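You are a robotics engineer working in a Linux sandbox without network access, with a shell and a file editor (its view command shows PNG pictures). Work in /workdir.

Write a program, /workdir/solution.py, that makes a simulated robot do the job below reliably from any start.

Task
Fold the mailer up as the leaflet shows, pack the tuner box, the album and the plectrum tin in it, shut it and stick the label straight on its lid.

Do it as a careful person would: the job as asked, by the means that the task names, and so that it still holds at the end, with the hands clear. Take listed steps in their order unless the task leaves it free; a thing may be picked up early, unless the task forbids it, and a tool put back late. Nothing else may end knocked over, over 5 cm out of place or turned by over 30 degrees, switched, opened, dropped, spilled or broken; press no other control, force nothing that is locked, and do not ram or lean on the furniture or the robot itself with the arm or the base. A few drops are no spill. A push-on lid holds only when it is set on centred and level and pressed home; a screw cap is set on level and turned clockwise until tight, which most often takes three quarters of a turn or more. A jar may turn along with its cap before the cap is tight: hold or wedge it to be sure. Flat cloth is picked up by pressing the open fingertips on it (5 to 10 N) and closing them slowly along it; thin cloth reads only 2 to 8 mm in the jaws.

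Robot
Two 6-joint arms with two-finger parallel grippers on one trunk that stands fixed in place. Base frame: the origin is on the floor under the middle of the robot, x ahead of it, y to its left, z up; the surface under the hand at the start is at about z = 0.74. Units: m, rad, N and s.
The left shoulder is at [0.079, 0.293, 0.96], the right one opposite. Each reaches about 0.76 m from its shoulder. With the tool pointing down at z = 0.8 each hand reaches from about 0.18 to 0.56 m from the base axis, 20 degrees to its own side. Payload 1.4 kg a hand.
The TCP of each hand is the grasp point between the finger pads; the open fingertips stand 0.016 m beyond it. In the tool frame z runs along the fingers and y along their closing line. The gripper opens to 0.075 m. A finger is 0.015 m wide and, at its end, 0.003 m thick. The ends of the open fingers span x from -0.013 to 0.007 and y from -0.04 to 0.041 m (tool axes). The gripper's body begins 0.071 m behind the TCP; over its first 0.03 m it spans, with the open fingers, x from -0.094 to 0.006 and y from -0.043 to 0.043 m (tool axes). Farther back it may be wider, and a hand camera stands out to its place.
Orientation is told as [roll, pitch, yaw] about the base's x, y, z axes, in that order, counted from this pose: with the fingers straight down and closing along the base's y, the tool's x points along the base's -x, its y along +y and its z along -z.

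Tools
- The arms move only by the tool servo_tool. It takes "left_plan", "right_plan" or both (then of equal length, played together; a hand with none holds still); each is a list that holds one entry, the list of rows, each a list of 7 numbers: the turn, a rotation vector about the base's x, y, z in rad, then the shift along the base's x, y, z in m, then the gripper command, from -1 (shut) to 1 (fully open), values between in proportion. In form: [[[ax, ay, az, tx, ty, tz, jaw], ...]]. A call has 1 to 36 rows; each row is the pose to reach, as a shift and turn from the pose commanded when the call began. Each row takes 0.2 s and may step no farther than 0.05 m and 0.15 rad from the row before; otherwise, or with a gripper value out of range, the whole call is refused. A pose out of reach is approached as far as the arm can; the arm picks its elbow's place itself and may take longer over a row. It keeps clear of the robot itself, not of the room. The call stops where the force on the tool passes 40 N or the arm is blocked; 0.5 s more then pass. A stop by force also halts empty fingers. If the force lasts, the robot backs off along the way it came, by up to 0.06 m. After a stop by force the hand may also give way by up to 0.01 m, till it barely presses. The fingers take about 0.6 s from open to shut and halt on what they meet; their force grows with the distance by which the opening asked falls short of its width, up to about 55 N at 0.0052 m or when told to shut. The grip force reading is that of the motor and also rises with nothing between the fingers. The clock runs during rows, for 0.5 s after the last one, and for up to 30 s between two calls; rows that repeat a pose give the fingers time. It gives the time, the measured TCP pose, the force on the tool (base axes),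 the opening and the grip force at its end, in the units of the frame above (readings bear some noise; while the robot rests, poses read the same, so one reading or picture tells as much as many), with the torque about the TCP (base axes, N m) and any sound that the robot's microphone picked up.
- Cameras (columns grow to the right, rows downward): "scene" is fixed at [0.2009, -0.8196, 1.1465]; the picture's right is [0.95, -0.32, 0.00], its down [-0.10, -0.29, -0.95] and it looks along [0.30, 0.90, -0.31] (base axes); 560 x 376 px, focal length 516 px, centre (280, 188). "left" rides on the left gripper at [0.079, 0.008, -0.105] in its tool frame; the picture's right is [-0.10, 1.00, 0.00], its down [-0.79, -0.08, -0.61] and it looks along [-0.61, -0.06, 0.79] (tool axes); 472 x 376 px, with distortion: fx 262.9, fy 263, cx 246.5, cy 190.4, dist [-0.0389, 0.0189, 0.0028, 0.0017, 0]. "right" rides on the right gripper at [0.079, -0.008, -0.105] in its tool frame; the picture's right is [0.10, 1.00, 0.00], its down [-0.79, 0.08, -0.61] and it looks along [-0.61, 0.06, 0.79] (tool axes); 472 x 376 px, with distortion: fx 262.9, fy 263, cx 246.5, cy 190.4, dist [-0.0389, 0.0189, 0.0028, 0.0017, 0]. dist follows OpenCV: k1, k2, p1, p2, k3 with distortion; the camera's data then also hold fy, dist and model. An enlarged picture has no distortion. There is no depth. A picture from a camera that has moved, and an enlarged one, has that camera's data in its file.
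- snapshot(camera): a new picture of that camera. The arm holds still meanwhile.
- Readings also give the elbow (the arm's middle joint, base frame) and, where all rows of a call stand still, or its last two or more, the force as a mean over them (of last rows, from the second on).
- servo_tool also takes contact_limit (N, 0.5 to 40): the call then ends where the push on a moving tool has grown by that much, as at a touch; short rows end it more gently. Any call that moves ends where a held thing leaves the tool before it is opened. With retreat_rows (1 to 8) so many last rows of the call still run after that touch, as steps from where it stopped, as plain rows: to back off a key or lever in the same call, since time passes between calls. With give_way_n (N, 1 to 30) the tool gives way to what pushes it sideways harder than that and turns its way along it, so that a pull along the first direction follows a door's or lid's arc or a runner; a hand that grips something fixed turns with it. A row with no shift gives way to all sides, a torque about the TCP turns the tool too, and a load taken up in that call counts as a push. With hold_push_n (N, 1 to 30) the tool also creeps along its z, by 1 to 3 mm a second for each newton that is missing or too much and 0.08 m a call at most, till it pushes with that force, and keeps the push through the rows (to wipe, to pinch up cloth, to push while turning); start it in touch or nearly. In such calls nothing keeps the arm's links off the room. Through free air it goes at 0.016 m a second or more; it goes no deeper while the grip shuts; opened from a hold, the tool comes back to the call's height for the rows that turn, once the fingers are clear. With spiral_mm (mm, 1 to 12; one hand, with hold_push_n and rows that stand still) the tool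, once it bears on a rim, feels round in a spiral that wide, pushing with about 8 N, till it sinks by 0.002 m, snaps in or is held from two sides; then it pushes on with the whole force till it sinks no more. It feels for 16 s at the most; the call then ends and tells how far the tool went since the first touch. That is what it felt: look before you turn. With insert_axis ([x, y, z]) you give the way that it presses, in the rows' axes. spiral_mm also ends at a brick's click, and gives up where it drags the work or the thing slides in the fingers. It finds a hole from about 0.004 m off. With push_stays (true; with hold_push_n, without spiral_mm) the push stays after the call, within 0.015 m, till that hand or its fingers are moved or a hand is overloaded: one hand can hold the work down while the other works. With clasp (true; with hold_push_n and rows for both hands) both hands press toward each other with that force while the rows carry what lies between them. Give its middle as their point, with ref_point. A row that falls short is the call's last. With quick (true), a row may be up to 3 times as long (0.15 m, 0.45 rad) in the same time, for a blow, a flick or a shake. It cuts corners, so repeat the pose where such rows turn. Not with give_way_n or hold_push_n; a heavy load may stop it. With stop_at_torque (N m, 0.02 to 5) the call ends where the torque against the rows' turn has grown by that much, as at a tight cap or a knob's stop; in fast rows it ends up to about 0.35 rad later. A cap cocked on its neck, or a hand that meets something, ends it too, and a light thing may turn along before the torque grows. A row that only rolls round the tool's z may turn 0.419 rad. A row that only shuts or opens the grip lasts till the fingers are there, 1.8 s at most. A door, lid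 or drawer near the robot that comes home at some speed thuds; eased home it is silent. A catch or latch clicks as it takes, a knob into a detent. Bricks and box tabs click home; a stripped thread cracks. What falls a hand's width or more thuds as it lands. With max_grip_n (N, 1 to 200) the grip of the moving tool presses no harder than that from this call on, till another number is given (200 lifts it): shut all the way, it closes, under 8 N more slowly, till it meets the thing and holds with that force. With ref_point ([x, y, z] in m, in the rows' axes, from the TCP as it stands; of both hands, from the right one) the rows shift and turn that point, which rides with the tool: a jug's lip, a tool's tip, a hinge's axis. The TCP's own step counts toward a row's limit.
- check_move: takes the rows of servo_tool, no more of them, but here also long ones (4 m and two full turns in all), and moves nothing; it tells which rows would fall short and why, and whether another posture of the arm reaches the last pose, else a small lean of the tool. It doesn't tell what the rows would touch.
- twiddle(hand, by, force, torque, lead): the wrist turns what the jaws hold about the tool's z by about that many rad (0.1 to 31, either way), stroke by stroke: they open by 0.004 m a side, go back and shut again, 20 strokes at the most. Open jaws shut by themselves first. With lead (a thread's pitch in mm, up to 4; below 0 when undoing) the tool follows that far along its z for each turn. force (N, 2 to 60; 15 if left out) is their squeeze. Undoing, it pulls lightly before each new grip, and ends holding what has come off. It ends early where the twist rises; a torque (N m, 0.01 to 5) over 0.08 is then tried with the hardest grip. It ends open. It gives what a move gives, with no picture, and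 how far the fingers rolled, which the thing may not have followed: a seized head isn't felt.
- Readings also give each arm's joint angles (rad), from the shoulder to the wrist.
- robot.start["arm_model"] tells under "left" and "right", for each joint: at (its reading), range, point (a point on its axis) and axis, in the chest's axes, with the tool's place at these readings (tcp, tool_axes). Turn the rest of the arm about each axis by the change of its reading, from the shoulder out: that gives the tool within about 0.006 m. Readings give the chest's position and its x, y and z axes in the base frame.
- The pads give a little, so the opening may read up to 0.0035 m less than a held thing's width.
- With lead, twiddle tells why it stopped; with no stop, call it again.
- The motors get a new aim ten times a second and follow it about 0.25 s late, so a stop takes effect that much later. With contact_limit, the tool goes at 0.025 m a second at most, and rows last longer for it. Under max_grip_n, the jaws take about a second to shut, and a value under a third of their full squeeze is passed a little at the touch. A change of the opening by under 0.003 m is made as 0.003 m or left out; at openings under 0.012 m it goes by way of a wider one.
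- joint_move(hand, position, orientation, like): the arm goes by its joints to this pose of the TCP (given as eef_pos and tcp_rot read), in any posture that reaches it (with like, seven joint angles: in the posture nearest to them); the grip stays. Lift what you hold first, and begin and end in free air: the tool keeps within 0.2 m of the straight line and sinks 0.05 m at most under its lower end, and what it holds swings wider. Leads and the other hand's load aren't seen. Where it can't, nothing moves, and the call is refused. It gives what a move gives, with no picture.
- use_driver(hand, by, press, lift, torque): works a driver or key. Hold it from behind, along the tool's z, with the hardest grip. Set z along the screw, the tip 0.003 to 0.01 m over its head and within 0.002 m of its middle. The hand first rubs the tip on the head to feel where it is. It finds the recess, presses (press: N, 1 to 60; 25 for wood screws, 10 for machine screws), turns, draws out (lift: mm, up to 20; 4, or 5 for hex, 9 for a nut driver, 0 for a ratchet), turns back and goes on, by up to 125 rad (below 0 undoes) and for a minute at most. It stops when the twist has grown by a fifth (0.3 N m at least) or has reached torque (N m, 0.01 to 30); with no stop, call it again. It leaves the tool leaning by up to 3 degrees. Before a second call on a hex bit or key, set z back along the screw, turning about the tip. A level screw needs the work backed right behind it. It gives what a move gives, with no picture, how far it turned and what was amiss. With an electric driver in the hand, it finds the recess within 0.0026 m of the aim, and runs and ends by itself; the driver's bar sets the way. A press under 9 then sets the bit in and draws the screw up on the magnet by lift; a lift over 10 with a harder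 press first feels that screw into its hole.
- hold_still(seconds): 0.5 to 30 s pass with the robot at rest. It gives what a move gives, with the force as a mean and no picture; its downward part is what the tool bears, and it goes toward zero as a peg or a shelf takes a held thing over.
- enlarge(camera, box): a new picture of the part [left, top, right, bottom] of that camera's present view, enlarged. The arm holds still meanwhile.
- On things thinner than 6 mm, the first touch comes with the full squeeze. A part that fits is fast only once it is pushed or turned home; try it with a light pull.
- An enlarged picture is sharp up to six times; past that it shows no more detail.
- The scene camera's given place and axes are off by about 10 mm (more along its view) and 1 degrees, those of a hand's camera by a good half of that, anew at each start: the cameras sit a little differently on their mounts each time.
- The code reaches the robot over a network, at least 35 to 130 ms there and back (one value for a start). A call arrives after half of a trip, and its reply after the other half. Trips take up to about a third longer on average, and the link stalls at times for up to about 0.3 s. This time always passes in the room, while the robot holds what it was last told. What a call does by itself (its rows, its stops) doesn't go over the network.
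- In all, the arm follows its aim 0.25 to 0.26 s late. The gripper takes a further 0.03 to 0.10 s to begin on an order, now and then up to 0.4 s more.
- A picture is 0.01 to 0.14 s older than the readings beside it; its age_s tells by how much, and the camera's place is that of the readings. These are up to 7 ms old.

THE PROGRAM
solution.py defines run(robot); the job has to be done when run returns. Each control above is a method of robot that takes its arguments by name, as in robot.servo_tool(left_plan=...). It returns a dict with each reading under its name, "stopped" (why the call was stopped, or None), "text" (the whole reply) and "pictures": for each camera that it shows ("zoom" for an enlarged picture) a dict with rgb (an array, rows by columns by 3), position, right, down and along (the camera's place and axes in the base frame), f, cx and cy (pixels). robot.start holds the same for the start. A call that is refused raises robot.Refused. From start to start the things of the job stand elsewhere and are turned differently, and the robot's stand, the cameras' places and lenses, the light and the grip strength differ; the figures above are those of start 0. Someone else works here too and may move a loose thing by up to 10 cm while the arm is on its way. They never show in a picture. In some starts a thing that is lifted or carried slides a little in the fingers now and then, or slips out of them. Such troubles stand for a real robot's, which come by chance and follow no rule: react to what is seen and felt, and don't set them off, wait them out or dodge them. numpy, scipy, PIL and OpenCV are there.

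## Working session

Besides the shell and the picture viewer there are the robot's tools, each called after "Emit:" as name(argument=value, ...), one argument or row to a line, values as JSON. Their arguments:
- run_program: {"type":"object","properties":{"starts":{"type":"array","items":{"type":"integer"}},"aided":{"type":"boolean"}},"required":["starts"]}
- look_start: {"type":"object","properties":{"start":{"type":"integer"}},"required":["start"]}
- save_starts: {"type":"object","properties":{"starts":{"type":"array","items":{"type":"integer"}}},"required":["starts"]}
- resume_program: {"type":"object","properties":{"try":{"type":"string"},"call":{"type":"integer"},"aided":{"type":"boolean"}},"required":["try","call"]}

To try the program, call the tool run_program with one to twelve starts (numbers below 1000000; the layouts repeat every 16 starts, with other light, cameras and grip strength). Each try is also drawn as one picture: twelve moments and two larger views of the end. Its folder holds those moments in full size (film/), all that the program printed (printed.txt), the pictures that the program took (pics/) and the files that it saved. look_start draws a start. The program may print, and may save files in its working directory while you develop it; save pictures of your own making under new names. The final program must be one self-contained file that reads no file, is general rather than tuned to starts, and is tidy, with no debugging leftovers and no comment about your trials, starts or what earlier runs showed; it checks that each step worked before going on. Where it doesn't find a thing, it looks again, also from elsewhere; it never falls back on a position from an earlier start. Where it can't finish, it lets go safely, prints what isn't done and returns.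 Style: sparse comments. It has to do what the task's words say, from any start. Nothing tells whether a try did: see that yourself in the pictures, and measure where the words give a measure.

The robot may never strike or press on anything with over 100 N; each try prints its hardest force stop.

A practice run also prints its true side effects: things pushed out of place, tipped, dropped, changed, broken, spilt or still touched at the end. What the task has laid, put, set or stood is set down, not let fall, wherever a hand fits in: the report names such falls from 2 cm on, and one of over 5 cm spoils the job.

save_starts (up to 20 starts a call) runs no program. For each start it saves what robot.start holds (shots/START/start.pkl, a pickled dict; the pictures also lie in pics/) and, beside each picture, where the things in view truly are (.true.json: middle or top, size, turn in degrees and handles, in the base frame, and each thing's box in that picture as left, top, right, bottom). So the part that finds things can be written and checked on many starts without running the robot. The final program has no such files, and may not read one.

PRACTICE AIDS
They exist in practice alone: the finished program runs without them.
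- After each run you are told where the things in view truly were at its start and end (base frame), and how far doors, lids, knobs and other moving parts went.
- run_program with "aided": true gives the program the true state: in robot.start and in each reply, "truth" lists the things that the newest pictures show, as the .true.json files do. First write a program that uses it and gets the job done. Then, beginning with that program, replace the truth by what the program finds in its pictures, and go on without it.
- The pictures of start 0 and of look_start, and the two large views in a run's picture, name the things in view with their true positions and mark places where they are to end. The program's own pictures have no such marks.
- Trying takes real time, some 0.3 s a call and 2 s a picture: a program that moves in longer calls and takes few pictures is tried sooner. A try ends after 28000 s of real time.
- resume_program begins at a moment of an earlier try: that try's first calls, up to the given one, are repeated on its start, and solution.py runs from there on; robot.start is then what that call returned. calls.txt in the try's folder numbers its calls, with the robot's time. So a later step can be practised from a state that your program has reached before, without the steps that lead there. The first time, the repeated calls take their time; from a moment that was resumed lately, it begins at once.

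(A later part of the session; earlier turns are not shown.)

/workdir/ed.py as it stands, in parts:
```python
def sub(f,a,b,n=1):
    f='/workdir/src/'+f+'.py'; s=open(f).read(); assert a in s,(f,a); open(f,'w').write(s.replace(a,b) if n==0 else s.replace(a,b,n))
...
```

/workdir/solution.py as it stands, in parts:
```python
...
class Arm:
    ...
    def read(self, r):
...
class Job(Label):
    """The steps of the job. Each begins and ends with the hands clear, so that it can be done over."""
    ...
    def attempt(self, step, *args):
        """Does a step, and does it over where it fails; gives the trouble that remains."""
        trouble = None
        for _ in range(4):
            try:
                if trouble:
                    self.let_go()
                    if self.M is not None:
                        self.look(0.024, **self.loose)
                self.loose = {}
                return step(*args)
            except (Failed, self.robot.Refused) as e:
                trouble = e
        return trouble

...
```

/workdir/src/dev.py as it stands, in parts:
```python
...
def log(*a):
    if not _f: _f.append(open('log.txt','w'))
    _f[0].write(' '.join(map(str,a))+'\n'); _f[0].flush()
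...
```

```bash
cd /workdir; cat src/label.py src/table.py
```

```text
ROOT = pose(np.c_[Z, -X, -Y], [0, 0, 0])  # the pinched label in the hand: x along it, z out of its face
SAG_HELD = 0.2  # rad by which its far end hangs down
LID = 0.0655  # height of the shut lid
FIELD = np.array([0.002, -0.02])  # where on the lid the leaflet has the label


class Label(Table):
    """Taking the label off its feeder and sticking it on the lid."""

    def peel_plan(self, arm):
        R = self.label[:3, :3] @ rv(Y * 35 * D)
        keys = (-0.04, 0.01, 0.026), (0, 0, 0.026), (0.005, 0.014, 0), (0.011, 0.028, 0), (0.02, 0.05, 0), (0.035, 0.08, 0), (0.035, 0.12, 0), (0.035, 0.16, 0)
        aims = [Aim(app(self.label, [NIP - LABEL[0] / 2 + x, 0, z]), leans=[(-Y, R[:, 2], 25), (Z, R[:, 0], 15)], opening=opening,
                    things=self.things(["feeder"]), other=self.occupied(self.other(arm))) for x, z, opening in keys]
        return self.plan(arm, [aims], 2)

    def peel(self, arm):
        """Pinches the label's free end, rising as it tilts between the pads, and peels it off its backing."""
        self.seek_label()
        plan = self.peel_plan(arm)
        self.travel(arm, plan.Q[0], 0.026)
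        self.settle(arm)
        view = self.picture(arm.name)
        seen, share = fit_label([view], self.label)
        require(share > 0.45 and gap(seen, self.label)[0] < 0.02, "the label has moved")
        # This slanting view tells the label's direction well, but not its distance.
        ray = unit((self.label - view.T)[:3, 3])
        seen = shift(seen, ray * (ray @ (self.label - seen)[:3, 3] + 0.002 * self.pinches))
        self.pinches += 1
        plan.poses = [seen @ inv(self.label) @ T for T in plan.poses]
        self.follow(plan, (0, 1), 0.004)
        self.settle(arm)
        self.follow(plan, [2], 0.003)
        self.move({arm: Way()}, hold=3)
        self.follow(plan, range(3, 8), 0.004)
        self.peeled = True

    def lay_plan(self, arm, root, sag, pitches):
        """Sets the label's far end down first and lets the rest down behind it."""
        far, u, choices = self.spot(FIELD[0] + LABEL[0] / 2 - 0.002, FIELD[1], LID), self.way(1, 0), []
        for p in np.array(pitches) * D:
            leans = [(root[:3, 1], self.way(0, 1), 60), (root[:3, 0], u * np.cos(p) - Z * np.sin(p), 12), (root[:3, 0], u, 1.5)]
            hang, aims = (p + 0.8 * sag, p + sag), []
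            for slopes, up in ((hang, 0.025), (hang, 0), ((0.8 * p, 0.7 * p), 0), ((0.57 * p, 0.35 * p), 0), ((0.33 * p, 0), 0), ((0, 0), 0.001)):
                reach, drop = bent(LABEL[0] - NIP, [p, *slopes])
                aims.append(Aim(far - reach * u + (drop + up) * Z, root[:3, 3], leans, things=self.things(), other=self.occupied(self.other(arm))))
            choices.append(aims)
        plan = self.plan(arm, choices, 2)
        plan.pitch = pitches[plan.choice]
        return plan

    def see_held_label(self, arm, root, sag):
        """How the label sits in the hand and hangs, as seen together with the mailer."""
        points = [self.spot(u, v, z) for u in (-0.07, 0.07) for v in (-0.11, 0.11) for z in (0, 0.17)]
        views = [v for v in (self.zoom(c, points, 0.01) for c in (self.other(arm).name, "scene")) if v]
        fit = Fit(views, self.M, self.angles, self.locked)
        fit.refine((14, 9, 5, 3, 3), {}, 0.001)
        if fit.share < 0.4:
            fit = self.look(0.016)
            views = fit.views
        self.M = fit.M
        for k, view in enumerate(views):
            view.T = inv(fit.camera(k))

        def refit(root, sag, reaches):
            x, share = fit_rim(views, [v.im[..., 2] for v in views], lambda x: app(arm.at @ nudge(root, x), hanging(sag + x[6])),
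                               (0.008, 0.005, 0.003, 0.04, 0.1, 0.08, 0.15), reaches)
            return nudge(root, x), sag + x[6], share
        return max((refit(*start, reaches) for start in ((root, sag), (ROOT, SAG_HELD)) for reaches in ((20, 12, 7, 4, 3), (7, 4, 3))), key=lambda r: r[2])

    def stick_label(self):
        helper, arm = self.left, self.right
        self.park(helper)
        if not self.peeled:
            self.peel(arm)
        root, sag = ROOT, SAG_HELD
        plan = self.lay_plan(arm, root, sag, (35, 45, 55))
        self.travel(arm, arm.chain.ik(shift(plan.poses[0], 0.03 * Z), plan.Q[0])[0], 0.0, 0.05)
        self.watch(helper, self.spot(0.02, -0.02, 0.1), self.way(-0.45, -0.55, -0.7), 0.25)
        for _ in range(3):
            root, sag, share = self.see_held_label(arm, root, sag)
            self.peeled = share > 0.3
            require(self.peeled, "the label isn't in the hand")
            plan = self.lay_plan(arm, root, sag, [plan.pitch])
            self.follow(plan, [0])
            self.settle(arm)
        for T in plan.poses[1:]:
            self.move({arm: Way(T, speed=0.003)})
            self.settle(arm, tries=1)
        hold = self.dab_plan(helper, [(FIELD[0] + 0.01, FIELD[1] + 0.005)], 0.0, 10, (-0.3, -0.5))
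        self.travel(helper, hold.Q[0], 0.0)
        self.land(helper, hold.poses[1])
        self.move({helper: Way(push=-10 * Z)})
        self.move({arm: Way(opening=0.016)}, hold=2)
        self.peeled = False
        self.move({arm: [Way(shift(arm.goal, -back * self.way(1, 0) - down * Z), speed=0.003)
                         for back, down in ((0.006, 0.003), (0.012, 0.006), (0.02, 0.008), (0.03, 0.008), (0.04, 0.005), (0.047, -0.015))]})
        self.let_up(hold)
        self.park(helper, arm)

    def dab_plan(self, arm, spots, opening, force, lean):
        choices, things, other = [], self.things(["lid", "tuck"]), self.occupied(self.other(arm))
        clear = ramp(self.degrees("lid"), [66, 86], [0.065, 0.025])
        for s in (-1, 1):
            leans, aims = [(Z, self.way(*lean, -1), 2), (Y * s, self.way(0, 1), 20 if opening else 0)], []
            for p in spots:
                aims += [Aim(self.spot(*p, LID + clear), leans=leans, opening=opening, other=other),
                         Aim(self.spot(*p, LID), leans=leans, opening=opening, push=-force * Z, things=things, other=other)]
            choices.append(aims)
        return self.plan(arm, choices, 8)

    def dab(self, arm, spots, opening, force):
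        """Presses on the lid with the fingertips, at one spot after another; gives how far it stood proud."""
        plan = self.dab_plan(arm, spots, opening, force, (0.1, -0.2 * arm.side))
        poses = self.approach(plan)
        for above, down in zip(poses[::2], poses[1::2]):
            self.move({arm: [Way(above), Way(shift(down, -0.003 * Z), speed=0.005), Way(push=-force * Z)]}, hold=2)
            proud = (arm.at - down)[2, 3]
            self.move({arm: [Way(push=NO_PUSH), Way(above, speed=0.01)]})
        DEV('proud', proud * 1000)
        return proud

    def smooth_label(self):
        self.look()
        for opening in (0.016, 0.054):
            self.dab(self.right, [FIELD + [u, 0] for u in (0, 0.022, 0.044, -0.022, -0.044)], opening, 8)
        self.park(self.right)


STATION = np.array([0.365, 0.008, -4 * D])  # where the mailer suits both arms best
GRIP = 25.0  # N on the things to be packed
DRAG = 10.0  # N with which each hand presses on the blank to slide it


def placed(x):
    return pose(rv(Z * x[2]), [x[0], x[1], TABLE])


class Table(Folds):
    """Finding the things on the table and moving them about."""

    def overview(self):
        """Finds the things to be packed and the label, and maps the free table."""
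        self.edge = self.corners()[:, 0].min() - 0.01
        views = []
        for arm, point, way in ((self.left, (0.68, 0.06), (0.7, -0.25)), (self.left, (0.5, 0.33), (0.3, 0)), (self.left, (0.3, 0.3), (0.1, 0)),
                                (self.right, (0.68, -0.06), (0.7, 0.25)), (self.right, (0.44, -0.31), (0.25, 0))):
            self.watch(arm, [*point, TABLE], [*way, -1], 0.4)
            views.append(self.picture(arm.name))
        views.append(self.picture("scene"))
        for name in ITEMS:
            self.seek_item(name, views)
        self.seek_label(views)
        self.bare = bare_table(views) | covered([item.corners() for item in self.items.values()], 0.015) | covered(flat_outlines(self.M), 0.009)
        self.bare &= ~covered([self.fixed], 0.012)

    def search(self, find, views, spots):
        """What find makes of these pictures, or else of new ones taken of these spots."""
        found = find(views) if views else None
        for spot in spots:
            if found is not None:
                break
            arm = self.left if spot[1] > -0.03 else self.right
            self.watch(arm, [*spot[:2], TABLE], [0.3, 0, -1], 0.33)
            found = find([self.picture(arm.name), self.picture("scene")])
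        return found

    def seek_item(self, name, views=()):
        last = [self.items.pop(name).T[:2, 3]] if name in self.items else []
        spots = last + [(0.33, 0.25), (0.55, 0.2), (0.45, 0.45), (0.35, 0.0), (0.45, -0.3)]
        item = self.search(lambda v: find_item(v, name, GRID[..., 0] > self.edge), views, spots)
        require(item, "the %s was not found" % name)
        self.items[name] = item

    def seek_label(self, views=()):
        last = [] if self.label is None else [self.label[:2, 3]]
        label = self.search(find_label, views, last + [(0.5, -0.25), (0.5, -0.42), (0.5, 0.3)])
        require(label is not None, "the label was not found")
        self.label = label
        feeder = Block(self.label @ pose(np.eye(3), [0.026, 0, -FEEDER[2]]), FEEDER)
        self.fixed = np.vstack([feeder.points(), Block(self.label, [*LABEL, 0.001]).points()])

    def best_station(self, edge):
        """The handiest place for the mailer that is clear of the feeder and the leaflet and behind that edge."""
        room = cv2.distanceTransform((self.bare | (GRID[..., 0] < 0.35)).astype(np.uint8), cv2.DIST_L2, 5) * CELL
        rim = each(frames(np.eye(4), self.angles)[RIM_PANEL[RIM_CUT]], RIM_AT[RIM_CUT])
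        rim = rim[rim[:, 2] < 0.03]

        def cost(x):
            P = app(placed(x), rim)
            near = np.maximum(0.02 - room[tuple((cells(P) // 16)[:, ::-1].T)], 0)
            return np.sum(((x - STATION) / [0.015, 0.025, 7 * D]) ** 2) + np.sum((near / 0.012) ** 2) + (max(edge - P[:, 0].min(), 0) / 0.004) ** 2
        return placed(min((STATION + np.subtract(k, (7, 4, 4)) * [0.007, 0.01, 3 * D] for k in np.ndindex(16, 9, 9)), key=cost))

    def make_room(self):
        """Sets aside what lies where the blank and the hands are to go, and slides the blank into place."""
        stations = self.best_station(self.edge), self.best_station(self.edge - 0.05), placed(STATION)
        outlines = [P for M in stations for t in (0, 0.33, 0.67, 1) for P in flat_outlines(blend(self.M, M, t))[::1 if t else 99]]
        needed = covered(outlines, 0.02) | covered([P for M in stations for P in flat_outlines(M)], 0.05)
        for name in sorted(ITEMS, key=lambda n: -self.items[n].T[1, 3]):
            for _ in range(3):
                if (covered([self.items[name].corners()]) & needed).any():
                    self.set_aside(name, *self.fetch(name))
        self.drag_to(stations[0])

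    def grip_plan(self, arm, name):
        item, choices = self.items[name], []
        things, opening = self.things([name]), min(item.size[1] + 0.026, 0.075)
        reach = item.T[:3, 3] - arm.chain.point[0]
        for s in (-1, 1):
            along, across = s * item.T[:3, 0], s * item.T[:3, 1]
            leans = [(Y, -across, 9), (Y, 0.0, 15), (Z, -Z * np.cos(0.33) - along * np.sin(0.33), 6)]
            offset = -np.sign(along @ reach) * ramp(np.linalg.norm(reach[:2]), (0.5, 0.6), (0, item.size[0] / 2 - 0.018))
            down = Aim(item.T[:3, 3] + offset * along + 0.002 * Z, leans=leans, opening=opening, things=things, other=self.occupied(self.other(arm)))
            choices.append([Aim(down.at + 0.05 * Z, leans=leans, opening=opening, things=things), down])
        return self.plan(arm, choices, 10)

    def slide_item(self, arm, name):
        """Drags an item that lies too far out or too near the body for a good grip."""
        item = self.items[name]
        top = item.T[:3, 3] + item.size[2] * Z
        way = unit([0.36 - top[0], 0.3 * arm.side - top[1], 0])
        aims = [Aim(p, leans=[(Z, -Z, 2)], push=push, things=self.things([name]))
                for p, push in ((top + 0.04 * Z, NO_PUSH), (top, -6 * Z), (top + 0.06 * way, 3 * way - 6 * Z))]
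        plan = self.plan(arm, [aims], 4)
        self.hold(plan, 6)
        self.follow(plan, [2], 0.005)
        self.lift_off(arm, shift(arm.at, 0.05 * Z))
        item.T = shift(item.T, 0.06 * way)
        self.seek_item(name)

    def find_near(self, name, view):
        item = self.items[name]
        return find_item([view], name, covered([item.corners()], 0.04), item.T[2, 3] - TABLE)

    def fetch(self, name):
        """Takes an item across its width; gives the arm and the item's pose in the hand."""
        for k in range(6):
            item = self.items[name]
            arm = self.left if item.T[1, 3] > -0.1 else self.right
            plan = self.grip_plan(arm, name)
            awkward = item.T[0, 3] < 0.26 or np.linalg.norm((item.T[:3, 3] - arm.chain.point[0])[:2]) > 0.56
            if awkward and (plan.costs[1] > 35 or k == 2):
                self.slide_item(arm, name)
                continue
            self.travel(arm, plan.Q[0], plan.aims[0].opening)
            self.settle(arm, tol=0.002, tries=2)
            seen = self.find_near(name, self.picture(arm.name))
            if seen is None:
                self.seek_item(name)
                continue
            self.items[name], error = seen, seen.T[:3, 3] - item.T[:3, 3]
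            twist = (yaw_of(seen.T) - yaw_of(item.T) + np.pi / 2) % np.pi - np.pi / 2
            if np.linalg.norm(error) > 0.015 or abs(twist) > 0.2:
                continue
            above, down = [shift(turn(Z, item.T[:3, 3], twist) @ T, error) for T in plan.poses]
            self.move({arm: Way(above)})
            self.land(arm, down)
            self.move({arm: [Way(), Way(opening=0.0)]}, hold=6, max_grip_n=GRIP)
            if abs(arm.width - item.size[1]) < 0.007:
                across = unit(arm.at[:3, 1] * [-1, -1, 0])
                middle = seen.T[:3, 3] + across * (across @ (arm.at[:3, 3] - seen.T[:3, 3]))
                del self.items[name]
                self.carrier = arm
                return arm, inv(arm.at) @ pose(np.c_[np.cross(across, Z), across, Z], middle)
            self.move({arm: [Way(opening=0.075), Way(), Way(), Way(above)]}, max_grip_n=200)
            self.seek_item(name)
        raise Failed("the %s could not be picked up" % name)

    def put_plan(self, arm, held, width, T, offsets, firm, up=Z):
        """How to set a held thing down at T, by way of a row of offsets."""
        leans, things = [(held[:3, 0], T[:3, 0], firm), (held[:3, 2], up, 40)], self.things()
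        aims = [Aim(T[:3, 3] + d, held[:3, 3], leans, width + 0.01, things=things, other=self.occupied(self.other(arm))) for d in (*offsets, 0)]
        return self.plan(arm, [aims], 2)

    def put(self, name, held, plan):
        """Carries an item along a plan, sets it down and sees where it lies."""
        arm, width = plan.arm, ITEMS[name][1]
        for leg in (lambda: self.move({arm: Way(shift(arm.goal, 0.04 * Z), speed=0.015)}),
                    lambda: self.travel(arm, plan.Q[0], 0.0, 0.035),
                    lambda: self.move({arm: [Way(T, speed=0.02) for T in plan.poses[:2]]}),
                    lambda: self.move({arm: [Way(T, speed=0.008) for T in (*plan.poses[1:-1], shift(plan.poses[-1], 0.012 * Z))]})):
            last = Block(arm.at @ held, ITEMS[name])
            leg()
            if arm.width < width - 0.008:
                self.carrier, self.items[name] = None, last
                self.move({arm: Way(shift(arm.goal, 0.03 * Z), width + 0.01)}, max_grip_n=200)
                return self.seek_item(name)
        self.land(arm, plan.poses[-1])
        self.move({arm: Way(opening=width + 0.01)}, hold=2, max_grip_n=200)
        T = plan.poses[-1] @ held
        self.carrier, self.items[name] = None, Block(pose(rv(Z * yaw_of(T)), T[:3, 3]), ITEMS[name])
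        self.move({arm: [Way(T, speed=0.012) for T in plan.poses[-2:0:-1]]})
        self.items[name] = self.find_near(name, self.picture(arm.name)) or self.items[name]

    def set_aside(self, name, arm, held):
        here = (arm.at @ held)[:3, 3]
        taken = covered([item.corners() for item in self.items.values()] + flat_outlines(self.M) + flat_outlines(placed(STATION)), 0.075)
        free = cv2.erode((self.bare & (GRID[..., 0] > self.edge)).astype(np.uint8), np.ones((31, 31), np.uint8)).astype(bool) & ~taken
        reach = np.linalg.norm(GRID - arm.chain.point[0][:2], axis=-1)
        cost = np.linalg.norm(GRID - here[:2], axis=-1) + 3 * np.abs(reach - np.clip(reach, 0.26, 0.45)) + 3 * np.maximum(0.39 - arm.side * GRID[..., 1], 0) + ~free
        spot = np.r_[GRID[np.unravel_index(cost.argmin(), cost.shape)], TABLE]
        inward = yaw_of(np.c_[arm.chain.point[0] - spot])
        plan = self.put_plan(arm, held, ITEMS[name][1], placed([*spot[:2], inward]), [0.05 * Z, 0.04 * Z], 2)
        self.put(name, held, plan)

    def drag_to(self, goal):
        """Slides the flat blank with the fingertips of both hands."""
        arms = self.left, self.right
        for _ in range(5):
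            distance, angle = gap(self.M, goal)
            if distance < 0.011 and angle < 3.5 * D:
                return
            plans = {}
            for a in arms:
                leans, points = [(Z, unit([0.1, -0.25 * a.side, -1]), 2)], [app(blend(self.M, goal, t), [0.01, 0.135 * a.side, THICK]) for t in (0, 0.5, 1)]
                aims = [Aim(p, leans=leans, push=-DRAG * Z, things=self.things()) for p in points]
                plans[a] = self.plan(a, [[Aim(points[0] + 0.03 * Z, leans=leans, things=self.things())] + aims], 4)
            for a in arms:
                self.travel(a, plans[a].Q[0], 0.0)
                self.land(a, plans[a].poses[1])
            pull = {a: 0.45 * DRAG * (p.aims[3].at - p.aims[1].at) / max(np.linalg.norm(p.aims[3].at - p.aims[1].at), 0.008) for a, p in plans.items()}
            self.move({a: [Way(push=-DRAG * Z), Way(push=pull[a] - DRAG * Z), *[Way(T, speed=0.006) for T in p.poses[2:]]] for a, p in plans.items()})
            for _ in range(3):
                short = {a: (p.poses[3] - a.at)[:3, 3] * [1, 1, 0] for a, p in plans.items()}
                if max(map(np.linalg.norm, short.values())) > 0.004:
                    self.move({a: Way(shift(a.goal, 0.8 * d), speed=0.004) for a, d in short.items()})
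            self.move({a: Way(push=-DRAG * Z) for a in arms})
            self.move({a: [Way(pose(a.goal[:3, :3], a.at[:3, 3]), push=NO_PUSH), Way(shift(a.at, 0.05 * Z))] for a in arms})
            self.M = goal
            self.park(*arms)
            self.look(0.024)
        raise Failed("the blank could not be slid into place")

    def footprint(self, name):
        return app(inv(self.M), self.items[name].corners()).T[:2]

    def packed(self, name):
        """Whether an item lies in the mailer, clear of where the lid's flaps come down."""
        u, v = self.footprint(name)
        return np.abs(v).max() < 0.09 and -0.052 < u.min() and u.max() < 0.068

    def pack(self, name, v, level):
        """Lays an item in the mailer at v, on what lies there up to that level or else to the left of it."""
        if name not in self.items:
            self.seek_item(name)
        beside = [self.footprint(n)[1].max() + ITEMS[name][0] / 2 + 0.006 for n in self.items if n != name and self.packed(n) and not level]
        v = min(max([v, *beside]), 0.054)
        for _ in range(5):
            if self.packed(name):
                self.park(self.left, self.right)
                self.look()
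                return
            arm, held = self.fetch(name)
            T = self.M @ pose(rv(Z * arm.side * np.pi / 2), [-0.002, v, THICK + level])
            over, low = [(z - level) * Z - ahead * self.way(1, 0) for z, ahead in ((0.085, 0.015), (0.05, 0.012))]
            # The hand leans away from the upright lid, which its wrist would meet.
            plan = self.put_plan(arm, held, ITEMS[name][1], T, [over + self.way(0, 1) * (0.2 * arm.side - v), over, low], 25, self.way(-0.12, 0, 1))
            if max(plan.costs[:-1]) > 15 or plan.costs[-1] > 90:
                self.set_aside(name, arm, held)
            else:
                self.put(name, held, plan)
        raise Failed("the %s is not packed" % name)
```

```bash
cd /workdir; sed -i '/^ *DEV(/d' src/label.py src/things.py; python3 - <<'E'
exec(open('/workdir/ed.py').read())
sub('job',"except (Failed, self.robot.Refused) as e:","except (Failed, self.robot.Refused, ArithmeticError, LookupError, ValueError) as e:")
E
sed -n 135,175p src/things.py
cat >> src/dev.py <<'E'
_attempt=Job.attempt
def _traced_attempt(b,step,*args):
    def wrapped(*a):
        try: return step(*a)
        except (ArithmeticError,LookupError,ValueError):
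            import traceback; log('  EXC',traceback.format_exc()); raise
    return _attempt(b,wrapped,*args)
Job.attempt=_traced_attempt
E
cat > clean.sh <<'E'
#!/bin/bash
cd /workdir; cat $(cat srcs | sed 's# src/dev.py##') > ${1:-solution.py}; python3 -m py_compile ${1:-solution.py}
E
chmod +x clean.sh; ./clean.sh /tmp/clean.py; wc /tmp/clean.py; cat exp/all.py; ./mk.sh exp/all.py; cp solution.py keep_101.py; cp -r src /tmp/src_101; df -h /workdir | tail -1; du -sh runs
```

```text
    for v, image in zip(views, images):
        flat, seen = from_above(v, image, height)
        w = seen * (0.3 / np.linalg.norm(GRID - v.T[:2, 3], axis=-1).clip(0.2)) ** 2
        total, weight = total + w * flat, weight + w
    return total / weight


def find_item(views, name, where, level=0.0):
    """An item within the cells `where`; None if the pictures don't show it."""
    a, b, h = ITEMS[name]
    tones = [colour(v, name) for v in views]
    votes = merged(views, tones, level + 0.7 * h) * where
    score, T = match([(votes, (a, b), 0, 2.2), (votes, (a + 0.03, b + 0.03), 0, -2.2)], range(0, 180, 15))
    T[2, 3] += level
    edges = np.vstack([np.c_[rectangle(a, b), np.full(len(rectangle(a, b)), z)] for z in (0, h)])
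    x, share = fit_rim(views, [100 * cv2.GaussianBlur(t, (0, 0), 1) for t in tones], lambda x: app(on_table(T, x), edges), (0.01, 0.01, 0.4))
    return Block(on_table(T, x), ITEMS[name]) if score > 0.55 else None


def fit_label(views, T):
    """The label's pose near T, and the share of its rim that shows."""
    rim = np.c_[rectangle(*LABEL), np.zeros(len(rectangle(*LABEL)))]
    x, share = fit_rim(views, [v.im[..., 2] for v in views], lambda x: app(shift(on_table(T, x), x[3] * Z), rim), (0.01, 0.01, 0.2, 0.002))
    return shift(on_table(T, x), x[3] * Z), share


def find_label(views):
    """The label's pose on the feeder, x leading away from its free end; None if the pictures don't show it."""
    tones = [paper(v) for v in views]
    white = merged(views, tones, FEEDER[2]) * (GRID[..., 0] > 0.33)
    dark = merged(views, [((v.im[..., 0] < 1.25 * v.im[..., 2] + 6) & (t == 0)).astype(np.float32) for v, t in zip(views, tones)], FEEDER[2])
    score, T = match([(white, LABEL, 0, 1), (dark, FEEDER[:2], 0.026, 2), (dark, LABEL, 0, -1)], range(-60, 61, 6))
    return fit_label(views, shift(T, FEEDER[2] * Z))[0] if score > 1.1 else None


def bare_table(views):
    """The cells in which some camera sees the table or the card on it."""
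    bare = np.zeros(GRID.shape[:2], bool)
    for v in views:
        card, table = card_mask(v)
        ratio = v.im[..., 2] / (v.im[..., 1] + 1)
  2556  16924 129806 /tmp/clean.py
def run(robot):
    drive(robot)
/dev/vda        252G   13G   69G  16% /
11G	runs
```

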